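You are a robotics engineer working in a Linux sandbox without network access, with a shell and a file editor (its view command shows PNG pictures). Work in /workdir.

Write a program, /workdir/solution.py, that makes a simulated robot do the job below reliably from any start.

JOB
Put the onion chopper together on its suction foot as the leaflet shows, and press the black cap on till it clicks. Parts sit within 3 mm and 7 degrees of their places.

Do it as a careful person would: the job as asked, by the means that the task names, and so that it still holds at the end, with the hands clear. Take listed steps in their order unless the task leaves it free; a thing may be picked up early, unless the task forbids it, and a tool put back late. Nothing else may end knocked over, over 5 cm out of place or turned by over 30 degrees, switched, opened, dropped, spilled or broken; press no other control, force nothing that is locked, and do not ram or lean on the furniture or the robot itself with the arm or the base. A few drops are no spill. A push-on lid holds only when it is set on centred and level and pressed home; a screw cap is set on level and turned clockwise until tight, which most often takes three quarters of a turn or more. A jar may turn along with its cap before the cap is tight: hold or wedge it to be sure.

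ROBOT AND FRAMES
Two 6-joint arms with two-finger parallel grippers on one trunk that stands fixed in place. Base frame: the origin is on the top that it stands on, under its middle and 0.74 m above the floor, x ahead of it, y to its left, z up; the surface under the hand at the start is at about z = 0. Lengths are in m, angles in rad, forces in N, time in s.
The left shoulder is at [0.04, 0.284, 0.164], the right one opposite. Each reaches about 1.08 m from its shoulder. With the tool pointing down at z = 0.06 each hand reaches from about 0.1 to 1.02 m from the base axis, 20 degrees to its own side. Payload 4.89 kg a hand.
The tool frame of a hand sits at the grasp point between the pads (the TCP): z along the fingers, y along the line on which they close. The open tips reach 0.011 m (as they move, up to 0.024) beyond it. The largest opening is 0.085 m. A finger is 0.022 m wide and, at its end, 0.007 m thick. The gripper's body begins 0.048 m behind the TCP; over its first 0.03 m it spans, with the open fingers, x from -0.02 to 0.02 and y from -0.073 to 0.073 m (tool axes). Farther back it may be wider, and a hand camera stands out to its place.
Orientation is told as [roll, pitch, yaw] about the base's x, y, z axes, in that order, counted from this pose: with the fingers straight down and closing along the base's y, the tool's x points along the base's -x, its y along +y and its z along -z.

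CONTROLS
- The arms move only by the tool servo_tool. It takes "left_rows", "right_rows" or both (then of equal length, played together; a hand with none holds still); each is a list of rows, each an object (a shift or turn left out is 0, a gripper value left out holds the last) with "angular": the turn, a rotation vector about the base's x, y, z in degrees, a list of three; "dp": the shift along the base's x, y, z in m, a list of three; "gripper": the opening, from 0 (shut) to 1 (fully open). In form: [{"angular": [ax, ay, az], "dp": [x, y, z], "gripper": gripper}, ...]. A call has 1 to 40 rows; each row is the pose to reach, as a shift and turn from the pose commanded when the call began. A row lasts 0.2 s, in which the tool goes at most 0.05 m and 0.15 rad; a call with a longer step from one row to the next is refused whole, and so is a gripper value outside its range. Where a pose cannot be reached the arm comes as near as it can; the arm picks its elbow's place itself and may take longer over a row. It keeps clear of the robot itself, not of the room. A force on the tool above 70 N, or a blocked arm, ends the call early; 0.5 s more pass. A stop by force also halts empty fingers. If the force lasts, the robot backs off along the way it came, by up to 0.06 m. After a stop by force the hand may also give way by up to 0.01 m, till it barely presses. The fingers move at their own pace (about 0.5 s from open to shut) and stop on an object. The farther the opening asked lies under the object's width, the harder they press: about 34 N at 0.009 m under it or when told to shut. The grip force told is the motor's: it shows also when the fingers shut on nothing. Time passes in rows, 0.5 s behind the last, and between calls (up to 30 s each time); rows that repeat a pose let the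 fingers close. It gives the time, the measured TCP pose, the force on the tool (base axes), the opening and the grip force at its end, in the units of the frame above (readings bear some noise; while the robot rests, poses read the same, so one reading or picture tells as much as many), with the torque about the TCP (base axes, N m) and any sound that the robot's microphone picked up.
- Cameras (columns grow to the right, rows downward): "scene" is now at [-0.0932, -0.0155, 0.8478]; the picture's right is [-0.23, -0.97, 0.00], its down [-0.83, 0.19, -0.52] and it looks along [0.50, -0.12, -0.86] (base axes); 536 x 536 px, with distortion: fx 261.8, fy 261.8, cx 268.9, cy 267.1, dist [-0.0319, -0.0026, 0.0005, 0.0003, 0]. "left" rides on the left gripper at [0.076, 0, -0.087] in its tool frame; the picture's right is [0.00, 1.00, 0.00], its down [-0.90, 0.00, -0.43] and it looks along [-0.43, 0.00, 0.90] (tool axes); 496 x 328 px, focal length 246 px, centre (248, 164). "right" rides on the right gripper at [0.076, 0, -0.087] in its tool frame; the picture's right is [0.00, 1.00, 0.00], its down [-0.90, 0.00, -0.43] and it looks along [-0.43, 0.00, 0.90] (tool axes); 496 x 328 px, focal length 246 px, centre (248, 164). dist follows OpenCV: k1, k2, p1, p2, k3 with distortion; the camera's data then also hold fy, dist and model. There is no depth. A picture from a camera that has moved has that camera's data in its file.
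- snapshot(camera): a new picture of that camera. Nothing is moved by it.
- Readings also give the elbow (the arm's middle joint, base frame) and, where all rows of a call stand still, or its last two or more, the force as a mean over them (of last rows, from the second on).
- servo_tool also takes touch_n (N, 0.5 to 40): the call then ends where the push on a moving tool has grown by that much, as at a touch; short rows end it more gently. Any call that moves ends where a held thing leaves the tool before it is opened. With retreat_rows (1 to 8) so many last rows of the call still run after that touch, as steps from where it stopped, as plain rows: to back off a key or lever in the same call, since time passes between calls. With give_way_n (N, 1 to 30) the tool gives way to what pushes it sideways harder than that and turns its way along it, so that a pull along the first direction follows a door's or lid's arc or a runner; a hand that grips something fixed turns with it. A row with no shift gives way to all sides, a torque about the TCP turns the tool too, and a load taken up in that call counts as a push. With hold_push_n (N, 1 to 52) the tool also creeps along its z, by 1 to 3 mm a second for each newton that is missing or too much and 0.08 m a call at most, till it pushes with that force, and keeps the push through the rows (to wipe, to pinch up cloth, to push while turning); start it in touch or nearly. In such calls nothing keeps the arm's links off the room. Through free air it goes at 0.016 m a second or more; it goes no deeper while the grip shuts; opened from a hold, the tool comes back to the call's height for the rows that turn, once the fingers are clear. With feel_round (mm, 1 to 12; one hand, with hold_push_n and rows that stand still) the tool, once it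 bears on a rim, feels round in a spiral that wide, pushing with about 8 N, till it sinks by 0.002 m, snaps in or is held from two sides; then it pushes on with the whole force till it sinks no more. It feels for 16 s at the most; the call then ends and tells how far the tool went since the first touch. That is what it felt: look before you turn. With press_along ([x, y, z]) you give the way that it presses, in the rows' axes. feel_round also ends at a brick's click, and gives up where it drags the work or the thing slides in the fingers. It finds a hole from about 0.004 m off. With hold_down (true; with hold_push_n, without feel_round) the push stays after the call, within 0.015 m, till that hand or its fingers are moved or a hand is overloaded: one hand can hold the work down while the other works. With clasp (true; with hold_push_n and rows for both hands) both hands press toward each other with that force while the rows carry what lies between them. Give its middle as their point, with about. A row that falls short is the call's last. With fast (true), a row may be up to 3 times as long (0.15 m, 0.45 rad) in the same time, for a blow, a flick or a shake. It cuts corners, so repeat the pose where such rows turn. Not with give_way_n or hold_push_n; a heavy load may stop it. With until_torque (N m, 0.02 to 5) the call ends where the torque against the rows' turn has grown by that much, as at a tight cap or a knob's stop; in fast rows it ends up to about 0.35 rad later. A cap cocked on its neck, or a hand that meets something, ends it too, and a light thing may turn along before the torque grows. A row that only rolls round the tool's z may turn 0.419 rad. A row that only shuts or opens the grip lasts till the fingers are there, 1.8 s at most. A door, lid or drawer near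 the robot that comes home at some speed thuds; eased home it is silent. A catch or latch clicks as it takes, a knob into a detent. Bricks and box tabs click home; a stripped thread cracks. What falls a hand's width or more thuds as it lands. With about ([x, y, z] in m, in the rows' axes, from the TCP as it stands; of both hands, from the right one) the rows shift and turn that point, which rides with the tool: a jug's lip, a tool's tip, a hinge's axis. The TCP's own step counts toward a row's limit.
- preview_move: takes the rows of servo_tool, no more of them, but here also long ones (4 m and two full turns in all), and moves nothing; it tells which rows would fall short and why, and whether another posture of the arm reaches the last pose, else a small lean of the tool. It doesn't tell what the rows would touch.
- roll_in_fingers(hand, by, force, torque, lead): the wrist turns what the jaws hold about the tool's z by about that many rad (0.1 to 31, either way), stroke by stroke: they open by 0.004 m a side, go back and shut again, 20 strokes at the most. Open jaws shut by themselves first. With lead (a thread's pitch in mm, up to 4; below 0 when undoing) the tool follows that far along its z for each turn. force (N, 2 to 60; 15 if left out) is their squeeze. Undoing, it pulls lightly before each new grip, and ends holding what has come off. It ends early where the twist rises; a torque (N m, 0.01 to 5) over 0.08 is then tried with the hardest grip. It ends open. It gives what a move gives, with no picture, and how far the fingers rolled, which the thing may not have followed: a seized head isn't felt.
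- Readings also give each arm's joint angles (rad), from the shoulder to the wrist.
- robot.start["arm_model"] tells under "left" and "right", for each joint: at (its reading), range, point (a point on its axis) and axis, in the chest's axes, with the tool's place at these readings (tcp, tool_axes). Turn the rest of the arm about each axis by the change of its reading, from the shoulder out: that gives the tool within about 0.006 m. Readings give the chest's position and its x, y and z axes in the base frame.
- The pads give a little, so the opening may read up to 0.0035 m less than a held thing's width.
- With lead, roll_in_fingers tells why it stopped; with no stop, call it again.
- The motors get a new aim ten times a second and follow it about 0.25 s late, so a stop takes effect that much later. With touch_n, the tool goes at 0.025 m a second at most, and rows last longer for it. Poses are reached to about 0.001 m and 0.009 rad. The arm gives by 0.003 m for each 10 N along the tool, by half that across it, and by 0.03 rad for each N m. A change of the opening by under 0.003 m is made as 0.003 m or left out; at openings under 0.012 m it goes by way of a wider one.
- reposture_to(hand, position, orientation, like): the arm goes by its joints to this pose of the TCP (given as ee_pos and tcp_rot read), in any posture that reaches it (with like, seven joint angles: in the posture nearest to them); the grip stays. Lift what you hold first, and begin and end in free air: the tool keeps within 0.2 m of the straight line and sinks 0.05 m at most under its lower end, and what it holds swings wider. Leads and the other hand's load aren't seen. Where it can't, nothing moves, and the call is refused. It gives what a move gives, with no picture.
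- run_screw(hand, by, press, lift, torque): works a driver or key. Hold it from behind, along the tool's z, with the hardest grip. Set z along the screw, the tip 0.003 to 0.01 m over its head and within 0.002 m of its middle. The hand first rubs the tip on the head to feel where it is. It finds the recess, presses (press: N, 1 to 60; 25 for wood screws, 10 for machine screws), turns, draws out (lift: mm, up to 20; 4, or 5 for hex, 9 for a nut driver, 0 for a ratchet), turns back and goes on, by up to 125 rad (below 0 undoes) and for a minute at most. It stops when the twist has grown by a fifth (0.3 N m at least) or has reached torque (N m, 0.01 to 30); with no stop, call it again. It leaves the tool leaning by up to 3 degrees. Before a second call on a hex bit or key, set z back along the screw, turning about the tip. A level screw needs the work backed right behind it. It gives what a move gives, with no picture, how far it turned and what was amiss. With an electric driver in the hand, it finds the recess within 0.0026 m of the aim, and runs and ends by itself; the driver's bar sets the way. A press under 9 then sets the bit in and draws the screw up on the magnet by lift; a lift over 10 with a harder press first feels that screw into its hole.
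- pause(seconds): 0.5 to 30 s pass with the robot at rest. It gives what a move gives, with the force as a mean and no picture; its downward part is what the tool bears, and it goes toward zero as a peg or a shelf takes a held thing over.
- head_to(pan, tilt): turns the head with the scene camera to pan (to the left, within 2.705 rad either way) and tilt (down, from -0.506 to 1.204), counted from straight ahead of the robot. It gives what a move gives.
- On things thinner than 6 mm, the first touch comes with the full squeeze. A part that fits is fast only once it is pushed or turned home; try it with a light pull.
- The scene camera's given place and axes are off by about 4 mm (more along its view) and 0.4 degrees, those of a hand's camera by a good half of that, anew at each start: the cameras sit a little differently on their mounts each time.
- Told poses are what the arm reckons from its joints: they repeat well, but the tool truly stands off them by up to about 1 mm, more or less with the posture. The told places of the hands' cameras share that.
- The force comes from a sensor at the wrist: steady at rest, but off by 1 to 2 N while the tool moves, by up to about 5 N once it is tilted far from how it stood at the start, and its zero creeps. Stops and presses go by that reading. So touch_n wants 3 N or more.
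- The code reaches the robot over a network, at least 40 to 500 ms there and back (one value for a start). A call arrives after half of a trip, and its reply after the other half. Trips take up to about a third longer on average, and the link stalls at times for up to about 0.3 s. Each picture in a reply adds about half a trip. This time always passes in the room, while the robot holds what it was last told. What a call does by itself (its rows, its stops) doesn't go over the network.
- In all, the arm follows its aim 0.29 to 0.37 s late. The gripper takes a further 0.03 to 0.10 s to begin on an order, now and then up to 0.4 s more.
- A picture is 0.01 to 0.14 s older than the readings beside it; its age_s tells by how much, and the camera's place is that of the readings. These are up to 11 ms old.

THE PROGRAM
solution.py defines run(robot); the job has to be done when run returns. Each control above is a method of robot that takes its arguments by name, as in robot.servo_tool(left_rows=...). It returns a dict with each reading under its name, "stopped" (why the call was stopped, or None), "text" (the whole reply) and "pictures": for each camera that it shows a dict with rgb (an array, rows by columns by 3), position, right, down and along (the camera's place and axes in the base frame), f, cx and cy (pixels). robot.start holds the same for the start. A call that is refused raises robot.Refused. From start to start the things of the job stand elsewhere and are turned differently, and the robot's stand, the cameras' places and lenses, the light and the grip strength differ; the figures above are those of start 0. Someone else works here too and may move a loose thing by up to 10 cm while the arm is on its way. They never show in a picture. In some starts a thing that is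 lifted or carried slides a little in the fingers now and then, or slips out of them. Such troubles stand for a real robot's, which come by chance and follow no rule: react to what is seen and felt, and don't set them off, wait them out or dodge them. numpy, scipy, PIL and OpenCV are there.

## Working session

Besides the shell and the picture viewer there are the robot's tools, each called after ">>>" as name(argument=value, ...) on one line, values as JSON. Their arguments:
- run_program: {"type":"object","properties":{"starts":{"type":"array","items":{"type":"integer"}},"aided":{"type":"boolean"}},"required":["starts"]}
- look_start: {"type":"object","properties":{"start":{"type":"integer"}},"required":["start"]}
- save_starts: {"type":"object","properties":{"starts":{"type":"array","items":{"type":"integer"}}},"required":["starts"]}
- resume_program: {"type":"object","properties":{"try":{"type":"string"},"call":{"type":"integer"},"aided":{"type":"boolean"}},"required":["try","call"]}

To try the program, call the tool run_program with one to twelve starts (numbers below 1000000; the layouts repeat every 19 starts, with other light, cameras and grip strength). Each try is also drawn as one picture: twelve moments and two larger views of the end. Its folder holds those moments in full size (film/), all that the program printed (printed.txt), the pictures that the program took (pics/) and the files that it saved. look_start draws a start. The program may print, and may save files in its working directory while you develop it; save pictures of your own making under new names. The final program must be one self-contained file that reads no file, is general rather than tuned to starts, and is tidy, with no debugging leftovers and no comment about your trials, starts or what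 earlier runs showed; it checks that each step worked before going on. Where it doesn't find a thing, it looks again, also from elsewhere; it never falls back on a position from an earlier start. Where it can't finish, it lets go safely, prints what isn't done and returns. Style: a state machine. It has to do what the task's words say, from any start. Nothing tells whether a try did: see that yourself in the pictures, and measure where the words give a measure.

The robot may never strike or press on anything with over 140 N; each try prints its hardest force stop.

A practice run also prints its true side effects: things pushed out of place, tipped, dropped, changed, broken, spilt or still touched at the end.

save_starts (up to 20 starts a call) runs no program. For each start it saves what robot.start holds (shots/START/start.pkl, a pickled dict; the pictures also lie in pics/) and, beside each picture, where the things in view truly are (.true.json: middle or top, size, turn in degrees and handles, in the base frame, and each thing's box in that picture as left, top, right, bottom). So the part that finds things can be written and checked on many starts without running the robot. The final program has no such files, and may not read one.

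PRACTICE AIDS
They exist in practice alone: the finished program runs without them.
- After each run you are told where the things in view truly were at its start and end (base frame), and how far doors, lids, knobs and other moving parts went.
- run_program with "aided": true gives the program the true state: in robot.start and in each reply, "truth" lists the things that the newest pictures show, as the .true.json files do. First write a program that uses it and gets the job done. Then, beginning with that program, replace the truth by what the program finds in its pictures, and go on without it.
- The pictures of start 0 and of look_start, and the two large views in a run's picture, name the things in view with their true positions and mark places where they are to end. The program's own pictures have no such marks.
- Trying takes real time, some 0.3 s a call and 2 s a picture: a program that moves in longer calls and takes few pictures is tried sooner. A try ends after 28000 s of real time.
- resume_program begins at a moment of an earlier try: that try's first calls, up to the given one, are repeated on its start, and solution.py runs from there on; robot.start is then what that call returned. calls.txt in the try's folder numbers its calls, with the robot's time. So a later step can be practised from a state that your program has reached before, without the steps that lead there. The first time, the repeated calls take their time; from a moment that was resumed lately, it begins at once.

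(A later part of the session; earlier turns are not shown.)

```bash
cd /workdir; cat src/10_shapes.py src/50_arms.py; cat dev/mk.sh dev/t29.py
```

```text
"""Assembles the onion chopper on its suction foot.

The hand cameras find each part by its colour and outline. A state machine (Assembly, at the end)
then takes the parts in the leaflet's order: look, grip, carry, thread on, check.
Lengths are in m and angles in rad, except that shapes are drawn in mm.
"""
from dataclasses import dataclass, field, replace
from enum import Enum, auto
from functools import cached_property, lru_cache
from heapq import heapify, heappop, heappush, nlargest
from itertools import count, islice, product
from operator import itemgetter

import cv2
import numpy as np
from scipy.spatial import ConvexHull
from scipy.spatial.transform import Rotation

MM = 0.001
UP = np.array([0.0, 0.0, 1.0])
HANDS = ("left", "right")
SIDE = {"left": 1, "right": -1}
first = itemgetter(0)


# ---------------------------------------------------------------------------------------------
# Frames: 4 x 4 matrices
# ---------------------------------------------------------------------------------------------

def frame(place=(0, 0, 0), yaw=0.0, pitch=0.0, roll=0.0):
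    result = np.eye(4)
    result[:3, :3] = Rotation.from_euler("xyz", [roll, pitch, yaw]).as_matrix()
    result[:3, 3] = place
    return result


def moved(pose, step):
    """The pose shifted by step[:3] and turned about its origin by the rotation vector step[3:]."""
    result = pose.copy()
    result[:3, 3] += step[:3]
    if len(step) > 3:
        result[:3, :3] = cv2.Rodrigues(np.array(step[3:], float))[0] @ pose[:3, :3]
    return result


def difference(pose, other):
    """The step by which the pose has to be moved to give the other."""
    return np.r_[other[:3, 3] - pose[:3, 3], Rotation.from_matrix(other[:3, :3] @ pose[:3, :3].T).as_rotvec()]


def apply(pose, points):
    return points @ pose[:3, :3].T + pose[:3, 3]


def yaw_of(pose):
    return np.arctan2(pose[1, 0], pose[0, 0])


def lean_of(pose):
    return np.arccos(np.clip(pose[2, 2], -1, 1))


def is_standing(pose):
    """Whether a thing stands level on the table."""
    return lean_of(pose) < 0.001 and abs(pose[2, 3]) < 0.001


def wrap(angle, period=2 * np.pi):
    return (angle + period / 2) % period - period / 2


def raised(pose, height):
    return moved(pose, height * UP)


def at_height(pose, height):
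    return raised(pose, height - pose[2, 3])


FINGERS_DOWN = np.diag([-1.0, 1.0, -1.0, 1.0])


def tool_frame(place, yaw=0.0, pitch=0.0, roll=0.0):
    """The tool's frame, with its angles counted from fingers straight down as the robot tells them."""
    return frame(place, yaw, pitch, roll) @ FINGERS_DOWN


def told_tool(reading, hand):
    return tool_frame(reading[hand + "_ee_pos"], *reading[hand + "_tcp_rot"][::-1])


# ---------------------------------------------------------------------------------------------
# Shapes: every thing is a few convex pieces, given in mm from the middle of its underside
# ---------------------------------------------------------------------------------------------

def lathe(*profile, x=0.0, sides=48):
    """Corners of a round piece with these (radius, height) pairs."""
    turn = np.arange(sides) * 2 * np.pi / sides
    return MM * np.vstack([np.c_[x + r * np.cos(turn), r * np.sin(turn), np.full(sides, z)]
                           for r, z in profile])


def square(*profile):
    """Corners of a square piece with these (half width, height) pairs."""
    return MM * np.array([(a * w, b * w, z) for w, z in profile for a, b in ((1, 1), (-1, 1), (-1, -1), (1, -1))])


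def slab(half_width, *outline):
    """Corners of a plate with this (x, z) outline."""
    return MM * np.array([(x, y, z) for x, z in outline for y in (-half_width, half_width)])


@dataclass
class Shape:
    colour: str
    pieces: list
    rims: list = field(default_factory=list)    # loops of sharp edges on top
    period: float = 0.0                         # it looks the same after this turn; 0 if round
    dark: list = field(default_factory=list)    # black pieces of a coloured thing
    faces_robot: bool = False
    least_match: float = 0.25                   # at which it counts as found

    @cached_property
    def corners(self):
        return np.vstack(self.pieces + self.dark)

    @cached_property
    def height(self):
        return self.corners[:, 2].max()

    @cached_property
    def middle(self):
        return np.vstack(self.pieces).mean(0)


def paddle(colour):
    blade = [(13, 3.5), (44, 3.5), (46.2, 6), (46.2, 7.5), (44, 10), (13, 8)]
    return Shape(colour, [lathe((14, 0), (14.5, 0.5), (14.5, 19.3), (13.8, 20)), slab(1.9, *blade),
                          slab(1.9, *[(-x, z) for x, z in blade])], rims=[square((7, 20))], period=np.pi)


def shaft(height):
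    """The spindle from this height up."""
    return [square((7, height), (7, 113), (5.7, 115)), lathe((3.7, 115), (3.7, 122.5), (2.3, 124), sides=24)]


KNOB_AT = 64
SHAPES = {
    "leaflet": Shape("paper", [slab(210, (-96, 0), (58, 266), (96, 0))], period=2 * np.pi,
                     faces_robot=True, least_match=0.2),
    "lid": Shape("white", [lathe((63, 7), (63, 11)), lathe((19, 11), (19, 30)),
                           lathe((52, 0), (55.5, 4), (55.5, 7))], rims=[lathe((10.5, 30))]),
    "foot": Shape("white", [lathe((65, 5), (64, 28))], dark=[lathe((72, 0), (69, 5))]),
    "guard": Shape("yellow", [lathe((48, 0), (48, 3)), lathe((15.3, 3), (15.3, 14))],
                   rims=[lathe((10.5, 14))]),
    "green": paddle("green"),
    "orange": paddle("orange"),
    "spacer": Shape("blue", [lathe((15.3, 0), (15.3, 14))], rims=[lathe((10.5, 14))]),
    "crank": Shape("red", [lathe((14, 0), (14.5, 0.5), (14.5, 13.3), (13.8, 14)),
                           slab(8.6, (10, 2), (KNOB_AT, 2), (KNOB_AT, 7), (10, 7))],
                   rims=[square((7, 14))], period=2 * np.pi,
                   dark=[lathe((9, 7), (10.6, 32), (10.8, 36.5), (9, 41.5), (4.5, 44), x=KNOB_AT, sides=24)]),
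    "spindle": Shape("black", [lathe((18, 0), (18, 6)), *shaft(6)], period=np.pi / 2),
    "cap": Shape("black", [lathe((12, 0), (13, 1), (13, 13.5), (10.5, 16))]),
    "bowl": Shape("clear", [lathe((52.5, 0), (60, 80))], rims=[lathe((60, 80))], least_match=0.18),
}


# ---------------------------------------------------------------------------------------------
# Moving the arms
# ---------------------------------------------------------------------------------------------

WRIST_LENGTH = 0.242    # from the wrist's middle to the TCP
WRIST_OFFSET = 0.133    # of the wrist from the plane of the arm


def wrist_of(hand, tool):
    """How far the wrist is from the arm's base, and the heading of the arm."""
    offset = (tool[:3, 3] - WRIST_LENGTH * tool[:3, 2])[:2] - ARM_BASE[hand]
    distance = np.linalg.norm(offset)
    return distance, np.arctan2(offset[1], offset[0]) + SIDE[hand] * np.arcsin(min(1, WRIST_OFFSET / distance))


def twist_of(hand, tool):
    """About the angle of the last joint."""
    return wrap(yaw_of(tool @ FINGERS_DOWN) - wrist_of(hand, tool)[1])


def path(hand, start, goal, step):
    """Poses on a straight line, bent round the arm's base where needed, that spare the wrist."""
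    def numbers(tool):
        x, y = tool[:2, 3] - ARM_BASE[hand]
        roll, pitch, _ = Rotation.from_matrix((tool @ FINGERS_DOWN)[:3, :3]).as_euler("xyz")
        yaw = wrist_of(hand, tool)[1] + twist_of(hand, tool)
        return np.array([np.hypot(x, y), np.arctan2(y, x), tool[2, 3], yaw, pitch, roll])

    line = np.linspace(numbers(start), numbers(goal), 200)
    swing = abs(line[:, 1] - line[0, 1]) + 1e-9
    radius = np.minimum(line[:, 0], 0.36)
    if swing[-1] < np.pi:
        chord = np.sin(swing[-1]) / (np.sin(swing) / line[-1, 0] + np.sin(swing[::-1]) / line[0, 0])
        radius = np.maximum(radius, chord if swing[-1] > 0.001 else line[:, 0])
    radius[[0, -1]] = line[[0, -1], 0]
    line[:, :2] = ARM_BASE[hand] + radius[:, None] * np.c_[np.cos(line[:, 1]), np.sin(line[:, 1])]
    change = np.diff(line, axis=0)
    effort = np.maximum(np.linalg.norm(change[:, :3], axis=1) / step, abs(change[:, 3:]).sum(1) / 0.14)
    rows = np.r_[0, np.cumsum(effort + 1e-9)]
    at = np.linspace(0, rows[-1], int(rows[-1]) + 2)[1:]
    return [tool_frame(row[:3], *row[3:]) for row in np.transpose([np.interp(at, rows, each) for each in line.T])]


def rows_for(start, poses):
    """Rows for the robot; their rotation vectors run on smoothly past half a turn."""
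    rows, last = [], np.zeros(3)
    for pose in poses:
        turn = Rotation.from_matrix(pose[:3, :3] @ start[:3, :3].T).as_rotvec()
        axis = turn / max(np.linalg.norm(turn), 1e-9)
        turn += 2 * np.pi * round(axis @ (last - turn) / (2 * np.pi)) * axis
        rows.append({"dp": (pose[:3, 3] - start[:3, 3]).tolist(), "angular": np.degrees(turn).tolist()})
        last = turn
    return rows


class Setback(Exception):
    """A step did not work."""


class Arms:
    """The robot's controls, with the newest reading."""

    def __init__(self, robot):
        self.robot, self.reading = robot, robot.start
        self.aim = {hand: self.tool(hand) for hand in HANDS}    # the poses last commanded
        self.mount = {hand: np.eye(4) for hand in HANDS}
        self.held_width = None                                  # of the part in the fingers
        self.heard = ""

    def tool(self, hand):
        return told_tool(self.reading, hand)

    def opening(self, hand):
        return self.reading[hand + "_grip_width"]

    def servo(self, hand, rows, **options):
        """Plays the rows; gives by how much the tool is off the last of them."""
        self.reading = self.robot.servo_tool(**{hand + "_rows": rows}, **options)
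        self.heard += str(self.reading.get("heard", ""))
        aim = moved(self.aim[hand], [*rows[-1].get("dp", (0, 0, 0)), *np.radians(rows[-1].get("angular", (0, 0, 0)))])
        error = difference(aim, self.tool(hand))
        miss = np.linalg.norm(error * (1, 1, 1, 0.1, 0.1, 0.1))
        self.aim[hand] = moved(aim, error * (0.25 if miss < 0.002 and not self.reading["stopped"] else 1))
        if self.held_width and self.opening(hand) < 0.5 * self.held_width:
            self.held_width = None
            raise Setback("it slipped out of the fingers")
        return miss

    def follow(self, hand, poses, **options):
        """Takes the tool through these poses; tells whether it arrived."""
        for row in range(0, len(poses), 38):
            batch = poses[row:row + 38]
            miss = self.servo(hand, rows_for(self.aim[hand], batch + batch[-1:]), **options)
            if miss > 0.005 or self.reading["stopped"]:
                return False
        return True

    def move(self, hand, goal, step=0.03, **options):
        return self.follow(hand, path(hand, self.aim[hand], goal, step), **options)

    def rise(self, hand, height):
        if self.aim[hand][2, 3] < height:
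            self.move(hand, at_height(self.aim[hand], height), step=0.02)

    def settle(self, hand, goal):
        """Moves gently to a nearby pose."""
        if not (self.move(hand, goal, step=0.01) or self.move(hand, goal, step=0.01)):
            raise Setback("the hand was held up")

    def reaches(self, hand, poses):
        text = self.robot.preview_move(**{hand + "_rows": rows_for(self.aim[hand], poses)})["text"]
        return "fall short" not in text

    def set_fingers(self, hand, opening):
        self.held_width = None
        self.servo(hand, [{"gripper": min(1.0, opening / FULL_OPENING)}] * 3)

    def has_clicked(self):
        return "snap" in self.heard or "click" in self.heard

    def look(self, hand):
        picture = self.robot.snapshot(camera=hand)["pictures"][hand]
        return View(picture, hand, self.reading, self.mount[hand])


# ---------------------------------------------------------------------------------------------
# Keeping clear of things
# ---------------------------------------------------------------------------------------------

HAND_BODY = [lathe((40, -78), (45, -100), (45, -290), sides=12),
             slab(28, (20, -120), (20, -85), (70, -68), (98, -80), (85, -120))]


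def surface(piece, spacing=0.004):
    """Points spread over the surface of a convex piece."""
    points = []
    for a, b, c in piece[ConvexHull(piece).simplices]:
        across, along = [np.linspace(0, 1, int(length / spacing) + 2) for length in
                         (np.linalg.norm(c - b), max(np.linalg.norm(b - a), np.linalg.norm(c - a)))]
        points.append((a + along[:, None, None] * (b - a + across[:, None] * (c - b))).reshape(-1, 3))
    points = np.vstack(points)
    return points[np.unique(np.round(points / spacing), axis=0, return_index=True)[1]]


@lru_cache(maxsize=None)
def surface_of(name):
    points = np.vstack([surface(piece, 0.008 if name == "leaflet" else 0.004)
                        for piece in placed(SHAPES[name], np.eye(4))])
    open_top = (points[:, 2] > 0.079) & (np.hypot(points[:, 0], points[:, 1]) < 0.057)
    return points[~open_top] if name == "bowl" else points


class Solid:
    """Convex pieces that move together."""

    def __init__(self, pieces):
        self.corners = np.vstack(pieces)
        self.hulls = [(piece.min(0), piece.max(0), np.unique(ConvexHull(piece).equations.round(6), axis=0))
                      for piece in pieces]

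    def lowest(self, pose):
        return apply(pose, self.corners)[:, 2].min()

    def clearance(self, pose, points, limit=0.03):
        """The gap to the nearest of these points, up to the limit."""
        points = (points - pose[:3, 3]) @ pose[:3, :3]
        points = points[((points > self.corners.min(0) - limit) & (points < self.corners.max(0) + limit)).all(1)]
        gap = limit
        for low, high, planes in self.hulls:
            near = points[((points > low - gap) & (points < high + gap)).all(1)]
            gap = (near @ planes[:, :3].T + planes[:, 3]).max(1).min(initial=gap)
            if gap < 0:
                break
        return gap


@lru_cache(maxsize=None)
def empty_hand(opening):
    return Solid(finger_pieces(opening) + HAND_BODY)


def loaded_hand(opening, name, hold):
    return Solid(finger_pieces(opening) + HAND_BODY + placed(SHAPES[name], hold))


FOREARM_END = Solid([slab(125, *[(58 * np.cos(turn), 58 * np.sin(turn)) for turn in np.arange(8) * np.pi / 4])])


def wrist_is_clear(hand, tool, things):
    """Whether the joint at the forearm's end, which hangs low when the tool leans, clears table and things."""
    axes = frame(yaw=wrist_of(hand, tool)[1])
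    link = np.cross(axes[:3, 1], tool[:3, 2])
    joint = tool[:3, 3] - WRIST_LENGTH * tool[:3, 2] + 0.1 * link / np.linalg.norm(link)
    housing = moved(axes, joint + SIDE[hand] * WRIST_OFFSET / 2 * axes[:3, 1])
    return joint[2] > 0.07 and FOREARM_END.clearance(housing, things) > 0.01


def route(hand, start, goal, solid, things, robot, ground_gap):
    """Poses from start to goal that rise no more than the things and the robot's parts on the way demand."""
    def is_free(pose):
        return (solid.clearance(pose, things) > 0.022 and solid.clearance(pose, robot, 0.005) > 0.002
                and wrist_is_clear(hand, pose, things))

    line = [start] + path(hand, start, goal, 0.035)
    least_height = ground_gap + max(pose[2, 3] - solid.lowest(pose) for pose in line)
    needs = []
    for pose in line:
        height = 0.45
        while height > least_height and is_free(at_height(pose, height - 0.015)):
            height = max(height - 0.015, least_height)
        needs.append(height)
    if max(needs) >= 0.45:
        return None
    needs[0], needs[-1] = max(needs[0], start[2, 3]), max(needs[-1], goal[2, 3])
    heights = np.minimum(np.maximum.accumulate(needs), np.maximum.accumulate(needs[::-1])[::-1])
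    poses = [start]
    for pose, height in zip(line[1:] + [None], [*np.maximum(heights[:-1], heights[1:]), goal[2, 3]]):
        if abs(height - poses[-1][2, 3]) > 0.001:
            poses += path(hand, poses[-1], at_height(poses[-1], height), 0.03)
            poses.append(poses[-1])
        if pose is not None:
            poses.append(at_height(pose, height))
    return poses[1:]
#!/bin/bash
cd /workdir; cat src/*.py dev/rec.py > solution.py; python3 -m py_compile solution.py && rm -rf __pycache__
from common import *
np.set_printoptions(precision=1,suppress=True)
for d in sorted(sum([glob.glob('/workdir/runs/'+p) for p in sys.argv[1:]],[])):
    L=load(d); s=d[-3:]
    H=[(i,k,w,M) for i,k,w,M in notes(L,'hold') if w[2]=='crank']
    i,k,w,M=H[-1]; v=vat(L,i,M); a,p=measure_hold(v,'crank',k['hold']); t=v.truth['crank']
    s+=' nominal %.1f measured %.1f |'%tuple(np.degrees(wrap(yaw_of(v.tool@h)-np.radians(t['yaw']))) for h in (k['hold'],p))
    F=[(i,k,w,M) for i,k,w,M in notes(L,'fit') if w[2]=='crank']
    i,k,w,M=F[-1]; v=vat(L,i,M); t=v.truth['crank']
    s+=' check meas %.1f true %.0f |'%(np.degrees(yaw_of(k['pose'])),t['yaw'])
    C=calls(L); j=[j for j in range(len(C)) if C[j][0]=='snapshot'][-1]; t=snap_at(L,j)['truth']
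    print(s,'end',t['crank']['yaw'],(np.array(t['crank']['centre'])-t['cap']['centre'])[:2]*1000)
```

```bash
cd /workdir; cat src/60_plan.py src/30_find.py
```

```text
# ---------------------------------------------------------------------------------------------
# The leaflet's steps, and the ways to hold each part
# ---------------------------------------------------------------------------------------------

@dataclass
class Grip:
    """A place on a part where the fingers can take it."""
    tips: float                 # height of the fingertips over the part's underside
    width: float
    along: float = 0.0          # distance from the part's axis; only a grip on the axis serves to fit it
    yaws: tuple = (0,)
    most_lean: float = np.pi
    cost: float = 0.0


@dataclass
class Step:
    name: str
    seat: float                 # height of the part's underside in the finished chopper
    entry: float                # height above which its underside meets nothing
    grips: list
    yaw: float = 0.0            # against the spindle, as the leaflet draws it

    @property
    def keyed(self):
        """Whether its bore is square."""
        return SHAPES[self.name].period >= np.pi


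SPINDLE_TOP = 0.144
PADDLE_GRIPS = [Grip(0.005, 0.029), Grip(0.012, 0.029, yaws=np.arange(3, 10) * np.pi / 12, cost=5)]
STEPS = [
    Step("bowl", 0.016, 0.029, [Grip(0.022, 0.006, most_lean=0.15)]),
    Step("spindle", 0.020, 0.062, [Grip(0.092, 0.014), Grip(0.07, 0.014, cost=1)]),
    Step("green", 0.026, SPINDLE_TOP, PADDLE_GRIPS, yaw=np.pi / 2),
    Step("spacer", 0.046, SPINDLE_TOP, [Grip(0.002, 0.031)]),
    Step("orange", 0.060, SPINDLE_TOP, PADDLE_GRIPS),
    Step("guard", 0.080, SPINDLE_TOP, [Grip(0.004, 0.0305, most_lean=0.8)]),
    Step("lid", 0.088, SPINDLE_TOP, [Grip(0.014, 0.038, most_lean=0.8)]),
    Step("crank", 0.118, SPINDLE_TOP, [Grip(0.002, 0.029, yaws=(0, np.pi)),
                                       Grip(0.001, 0.018, along=0.034, yaws=(0, np.pi)),
                                       Grip(0.02, 0.02, along=KNOB_AT * MM, yaws=np.arange(8) * np.pi / 4)],
         yaw=-np.pi / 2),
    Step("cap", 0.135, SPINDLE_TOP, [Grip(0.002, 0.026)]),
]
STEP_NAMES = [step.name for step in STEPS]

# Angles between the fingers and a part's axis. The greater ones serve for a part that has fallen over.
LEANS = [0] + [sign * lean for lean in (0.15, 0.3, 0.5, 0.65, 0.8, 1.3, 1.6, 1.9, 2.2) for sign in (1, -1)]
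MOST_LEAN_TO_FIT = 0.55
MOST_LEAN_TO_STAND = 1.0
APPROACH_GAP = 0.026        # how much wider than a part the fingers open to take it,
RELEASE_GAP = 0.014         # and to let it go


@dataclass
class Grasp:
    """One hand's way to hold a part."""
    hand: str
    hold: np.ndarray            # the part's pose in the tool's frame
    width: float
    opening: float              # of the fingers on their way down
    direct: bool                # whether the part can be fitted without setting it down and gripping anew

    def tool_at(self, pose):
        return pose @ np.linalg.inv(self.hold)

    def lean_at(self, pose):
        return lean_of(self.tool_at(pose) @ FINGERS_DOWN)

    @property
    def can_stand_it(self):
        return self.lean_at(np.eye(4)) < MOST_LEAN_TO_STAND


def turns_of(name):
    """The turns about its axis after which a part is as good as before."""
    return [frame(yaw=yaw) for yaw in np.arange(0, 2 * np.pi - 0.01, SHAPES[name].period or np.pi / 8)]


def stand_ins(name, pose):
    """The poses that a part can be taken to have. One that lies on its side rolls till it fits the fingers."""
    if SHAPES[name].period < np.pi and lean_of(pose) > 0.8:
        pose = pose @ frame(yaw=np.arctan2(pose[2, 1], pose[2, 0]))
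    ends = [pose, pose @ frame(0.014 * UP, roll=np.pi)] if name == "spacer" else [pose]
    return [end @ turn for end in ends for turn in turns_of(name)]


def grasps_of(step, hand):
    """Every way for a hand to hold the part, with its cost."""
    for grip in step.grips:
        for yaw, lean, spare in product(grip.yaws, LEANS, (APPROACH_GAP, RELEASE_GAP)):
            if abs(lean) <= grip.most_lean:
                pads = (grip.along, 0, grip.tips + 0.009 * np.cos(lean) + 0.011 * abs(np.sin(lean)))
                tool = tool_frame(pads, yaw, lean) @ frame((0.009 - fingertip_reach(grip.width)) * UP)
                direct = not grip.along and abs(lean) < MOST_LEAN_TO_FIT
                regrips = 2 * (not direct) + 5 * (abs(lean) > MOST_LEAN_TO_STAND)
                cost = grip.cost + 2 * abs(lean) + 20 * (APPROACH_GAP - spare) + regrips
                yield cost, Grasp(hand, np.linalg.inv(tool), grip.width, grip.width + spare, direct)


def awkwardness(hand, tool):
    """Grows as a pose nears the ends of the arm's reach; infinite beyond them."""
    distance, twist = wrist_of(hand, tool)[0], abs(twist_of(hand, tool))
    lean, roll = lean_of(tool @ FINGERS_DOWN), abs(tool[2, 1])
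    if not 0.22 < distance < 0.92 or twist > 2.85 or lean > 1.05 or roll > 0.45:
        return np.inf
    return ramp(-distance, -0.3, -0.24) + distance + ramp(distance, 0.8, 0.92) + 0.1 * twist + 2 * lean + 4 * roll


def other_than(hand):
    return HANDS[1 - HANDS.index(hand)]


def parking_pose(hand):
    """Behind the arm's base, where it leaves the whole table to the other arm."""
    place = ARM_BASE[hand] + 0.4 * np.array([np.cos(2.55), SIDE[hand] * np.sin(2.55)])
    return tool_frame((*place, 0.36), SIDE[hand] * 0.9)


# Rounds of places from which the left hand looks over the table, as (x, y, yaw, pitch); the right mirrors them.
OUTLOOKS = [[(0.46, 0.4, 0, 0.3), (0.24, 0.13, -0.3, 0.445), (0.48, 0.06, 0, 0.3)],
            [(0.34, 0.62, -0.8, 0.3), (0.42, 0.24, -2.0, 0.2), (0.3, -0.05, -0.9, 0.3)]]


# ---------------------------------------------------------------------------------------------
# What is known of the table, and the plans that follow from it
# ---------------------------------------------------------------------------------------------

class Scene:
    def __init__(self, reading):
        self.poses = {}             # of all things but the part in the hand
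        self.foot = {}              # as each arm reckons it
        self.spindle_yaw = 0.0
        self.around = {}            # for each hand, points on the robot with the other arm parked
        for hand in HANDS:
            self.note_robot(hand, robot_pieces(reading, ()))

    def note_robot(self, hand, pieces):
        self.around[hand] = np.vstack([surface(piece, 0.008) for piece in pieces])

    def pieces(self, names):
        return [piece for name in names if name in self.poses for piece in placed(SHAPES[name], self.poses[name])]

    def points(self, names):
        return np.vstack([np.empty((0, 3))] + [apply(self.poses[name], surface_of(name))
                                               for name in names if name in self.poses])

    def all_but(self, *left_out):
        return [name for name in self.poses if name not in left_out]

    def lookalikes(self, name):
        """The pieces of other things that could be taken for this part by their colour."""
        colour = SHAPES[name].colour
        if colour == "clear":
            return self.pieces(self.all_but(name))
        alike = [other for other in self.all_but(name) if SHAPES[other].colour in (colour, "paper")]
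        return self.pieces(alike + ["crank"] * (name == "spindle"))

    def pickups(self, step, where):
        """Grasps with room for the hand, cheapest first, each with the turn of the part that it is meant for."""
        queue, order, poses = [], count(), stand_ins(step.name, where)
        for hand in HANDS:
            for cost, grasp in grasps_of(step, hand):
                for pose in poses:
                    queue.append((cost + awkwardness(hand, grasp.tool_at(pose)), next(order), False, grasp, pose))
        heapify(queue)
        things = self.points(self.all_but(step.name))
        obstacles = {hand: np.vstack([things, self.around[hand]]) for hand in HANDS}
        while queue and queue[0][0] < np.inf:
            cost, _, checked, grasp, pose = heappop(queue)
            if checked:
                yield grasp, pose
                continue
            lift = max(0.0, 0.001 - empty_hand(grasp.width).lowest(grasp.tool_at(pose)))    # off the table
            tool, solid = raised(grasp.tool_at(pose), lift), empty_hand(grasp.opening)
            gap = min(solid.clearance(raised(tool, up), obstacles[grasp.hand], 0.015) for up in (0, 0.03, 0.06))
            if gap > 0.002 and lift < 0.008 and wrist_is_clear(grasp.hand, tool, things):
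                grasp = replace(grasp, hold=np.linalg.inv(tool) @ pose)
                if grasp.direct:
                    seat_cost = self.seats(step, grasp)[0][0]
                    grasp = replace(grasp, direct=seat_cost < np.inf)
                    cost += 0.3 * seat_cost if grasp.direct else 3
                heappush(queue, (cost + 150 * (0.015 - gap + lift), next(order), True, grasp, pose))

    def seats(self, step, grasp):
        """The equally good turns of the part in its seat, each with its cost for the hand, cheapest first."""
        seat = self.foot[grasp.hand] @ frame(step.seat * UP, self.spindle_yaw + step.yaw)
        obstacles = np.vstack([self.points(["leaflet"]), self.around[grasp.hand]])
        solid, options = empty_hand(grasp.width + RELEASE_GAP), []
        for turn in turns_of(step.name):
            tool = grasp.tool_at(seat @ turn)
            options.append((awkwardness(grasp.hand, tool) + 100 * (0.02 - solid.clearance(tool, obstacles, 0.02)),
                            seat @ turn))
        return sorted(options, key=first)

    def stopping_height(self, step, grasp, seat):
        """How far over the seat the palm or the fingers come to the spindle or the bowl; below 0 if they don't."""
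        fitted = [name for name in ("bowl", "spindle") if STEP_NAMES.index(name) < STEP_NAMES.index(step.name)]
        obstacles, solid = self.points(fitted), empty_hand(grasp.width + RELEASE_GAP)
        height = step.entry - step.seat
        while height > -0.004 and solid.clearance(grasp.tool_at(raised(seat, height - 0.002)), obstacles) > 0.005:
            height -= 0.002
        return height

    def free_spots(self, step, grasp, near):
        """Poses on the open table for the held part, best first: upright, else lying where it can be righted."""
        things, rest, options = self.points(self.poses), np.eye(4), []
        obstacles = np.vstack([things, self.around[grasp.hand]])
        solid = loaded_hand(grasp.width + RELEASE_GAP, step.name, grasp.hold)
        if not grasp.can_stand_it:
            rest = min((pose for side in all_rests(step.name) if lean_of(side) < 2
                        for pose in stand_ins(step.name, side)), key=grasp.lean_at)
        for place in product(np.arange(0.22, 0.52, 0.03), np.arange(-0.48, 0.49, 0.03)):
            room = np.linalg.norm(obstacles[:, :2] - place, axis=1).min()
            if room > 0.04 and min(np.linalg.norm(base - place) for base in ARM_BASE.values()) > 0.28:
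                for yaw in np.arange(8) * np.pi / 4:
                    pose = frame((*place, 0), yaw) @ rest
                    options.append((40 * max(0.11 - room, 0) + 2 * np.linalg.norm(near[:2] - place)
                                    + awkwardness(grasp.hand, grasp.tool_at(pose)), pose))
        for cost, pose in sorted(options, key=first):
            tool = grasp.tool_at(pose)
            if cost < np.inf and solid.clearance(tool, obstacles) > 0.012 and wrist_is_clear(grasp.hand, tool, things):
                if grasp.can_stand_it or sum(then.can_stand_it for then, _ in islice(self.pickups(step, pose), 3)) == 3:
                    yield pose


# ---------------------------------------------------------------------------------------------
# Finding a thing: match its drawn shape against the pixels of its colour
# ---------------------------------------------------------------------------------------------

class Search:
    """The evidence that one picture holds for one shape; 0 where the picture is blocked."""

    def __init__(self, view, shape, others):
        self.view, self.shape = view, shape
        field_of_search = view.cover([TABLE]) if shape.colour == "paper" else view.table
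        self.open = view.clear & field_of_search & ~view.cover(others, 2)
        self.evidence = np.float32((view.share(shape.colour) - 0.5) * self.open)

    def stencil(self, pose):
        """Weights that sum to +1 inside the shape and -1 on a band round it, and their corner."""
        pixels = self.view.project(apply(pose, self.shape.corners))
        band = int(np.clip(0.07 * np.ptp(pixels, axis=0).min() + 1, 2, 6))
        corner = np.int32(np.maximum(pixels.min(0) - band - 2, -250))
        width, height = np.int32(np.minimum(pixels.max(0) + band + 3, 750)) - corner
        if min(width, height) < 5:
            return None
        window = dict(corner=corner, size=(height, width))
        black = self.view.cover([apply(pose, piece) for piece in self.shape.dark], **window)
        body = self.view.cover(placed(self.shape, pose, dark=False), **window)
        if self.shape.colour == "red":
            body &= ~black
        if body.sum() < 12:
            return None
        edge = body & grown(~body, band + 1)
        around = grown(body, band) & ~body
        weights = (body / body.sum() + edge / max(edge.sum(), 1)) / 2 - around / max(around.sum(), 1)
        return np.float32(weights), corner

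    def slide(self, pose, reach):
        """The best match within so many pixels, and the pose moved there."""
        stencil = self.stencil(pose)
        if stencil is None:
            return 0.0, pose
        weights, corner = stencil
        window = crop(self.evidence, corner - reach, np.array(weights.shape[::-1]) + 2 * reach)
        _, score, _, best = cv2.minMaxLoc(cv2.matchTemplate(window, weights, cv2.TM_CCORR))
        return score, self.put_at(pose, self.view.project(apply(pose, self.shape.middle)) + best - reach)

    def put_at(self, pose, pixel, lift=0.0):
        """The pose raised by the lift, and shifted till its middle shows at the pixel."""
        middle = apply(pose, self.shape.middle)
        return moved(pose, self.view.point_at(pixel, middle[2] + lift) - middle)

    def rate(self, pose):
        """The contrast between the shape and its surround, and how much of both the picture shows."""
        stencil = self.stencil(pose)
        if stencil is None:
            return 0.0, 0.0
        weights, corner = stencil
        size = weights.shape[::-1]
        seen, sums = weights * crop(np.float32(self.open), corner, size), weights * crop(self.evidence, corner, size)
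        inside, outside = seen[weights > 0].sum(), -seen[weights < 0].sum()
        if min(inside, outside) < 0.03:
            return 0.0, 0.0
        return sums[weights > 0].sum() / inside + sums[weights < 0].sum() / outside, inside * outside

    def candidates(self, rests):
        """The best matches among these resting poses, tried on every tile that has the colour."""
        tile, found = 56, []
        least = -0.2 if self.shape.colour == "clear" else 0.0
        for top in range(0, self.view.size[0], tile):
            for left in range(0, self.view.size[1], tile):
                window = np.s_[top:top + tile, left:left + tile]
                rows, columns = np.nonzero((self.evidence[window] > least) & self.open[window])
                if len(rows) < 12:
                    continue
                pixel = np.array([left + columns.mean(), top + rows.mean()])
                tries = [self.slide(self.put_at(rest, pixel), 40) for rest in rests]
                found += nlargest(2, tries, key=first)
        return [self.sharpen(pose) for score, pose in nlargest(6, found, key=first) if score > 0.1]

    def sharpen(self, pose):
        """The best match close to this pose, which was drawn for another pixel and for a rough turn."""
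        turns = (0, -0.1, 0.1) if self.shape.period >= np.pi else (0,)
        pose = max((self.slide(moved(pose, (0, 0, 0, 0, 0, turn)), 30) for turn in turns), key=first)[1]
        return self.slide(pose, 8)[1]


def crop(image, corner, size):
    shift = np.float32([[1, 0, -corner[0]], [0, 1, -corner[1]]])
    return cv2.warpAffine(image, shift, (int(size[0]), int(size[1])), flags=cv2.INTER_NEAREST)


def match(searches, pose):
    """How well a pose fits in all pictures together: 1 at best, about 0 on bare wood."""
    contrast, shown = np.transpose([search.rate(pose) for search in searches])
    return contrast @ shown / (shown.sum() + 0.2)


def climb(searches, pose):
    """Moves a pose over the table, and turns it, while the match grows."""
    shape, score = searches[0].shape, match(searches, pose)
    size = np.ptp(np.vstack(shape.pieces), axis=0).max()
    for step in (0.008, 0.004, 0.002, 0.001):
        if step == 0.002 and shape.period and not shape.faces_robot:
            turned = [moved(pose, (0, 0, 0, 0, 0, turn)) for turn in np.arange(0, shape.period, 0.07)]
            score, pose = max(((match(searches, other), other) for other in turned), key=first)
        steps = [(step, 0, 0), (0, step, 0)] + [(0, 0, 0, 0, 0, 2 * step / size)] * (shape.period > 0)
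        for _ in range(12):
            tries = [moved(pose, sign * np.array(way)) for way in steps for sign in (-1, 1)]
            scores = [match(searches, other) for other in tries]
            if max(scores) <= score:
                break
            score, pose = max(scores), tries[int(np.argmax(scores))]
    return score, pose


def upright_rests(name):
    if SHAPES[name].faces_robot:
        return [frame(yaw=yaw) for yaw in np.arange(-0.6, 0.61, 0.15)]
    period = SHAPES[name].period
    return [frame(yaw=yaw) for yaw in np.arange(0, period or 0.1, np.pi / 12 if period > 2 else 0.4)]


def tipped(shape, degrees):
    """A pose that touches the table, rolled by so much."""
    turned = frame(roll=np.radians(degrees))
    return raised(turned, -apply(turned, shape.corners)[:, 2].min())


def all_round(pose, headings):
    return [frame(yaw=2 * np.pi * k / headings) @ pose for k in range(headings)]


def all_rests(name):
    """How a part can lie after a fall: a wide one leans on something, a slim one may turn over."""
    shape, rests = SHAPES[name], upright_rests(name)
    if np.ptp(shape.corners[:, 1]) > 0.04:
        return rests + all_round(tipped(shape, 18), 8)
    rests += [rest @ tipped(shape, 180) for rest in rests]
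    for sign in (1, -1) if shape.period > np.pi else (1,):
        sides = [tipped(shape, sign * degrees) for degrees in range(80, 101)]
        rests += all_round(min(sides, key=lambda pose: apply(pose, shape.middle)[2]), 24)
    return rests


def tumble(searches, pose):
    """Shifts and turns a pose every way while the match grows."""
    shape, score = searches[0].shape, match(searches, pose)
    ways = np.diag([1] * 3 + [2.5 / np.ptp(shape.corners, axis=0).max()] * 3)
    for step in (0.006, 0.003, 0.0015):
        for _ in range(6):
            before = score
            for way in np.vstack([ways, -ways]):
                other = pose @ frame(shape.middle) @ moved(np.eye(4), step * way) @ frame(-shape.middle)
                score, pose = max((score, pose), (match(searches, other), other), key=first)
            if score == before:
                break
    return pose


def find(name, views, others, rests=None):
    """The best match for a thing and its pose; others are pieces that are known to be elsewhere."""
    searches = [Search(view, SHAPES[name], others) for view in views]
    poses = [pose for search in searches for pose in search.candidates(rests or upright_rests(name))]
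    best = nlargest(2, poses, key=lambda pose: match(searches, pose))
    return max((climb(searches, pose) for pose in best), key=first, default=(0.0, None))
```

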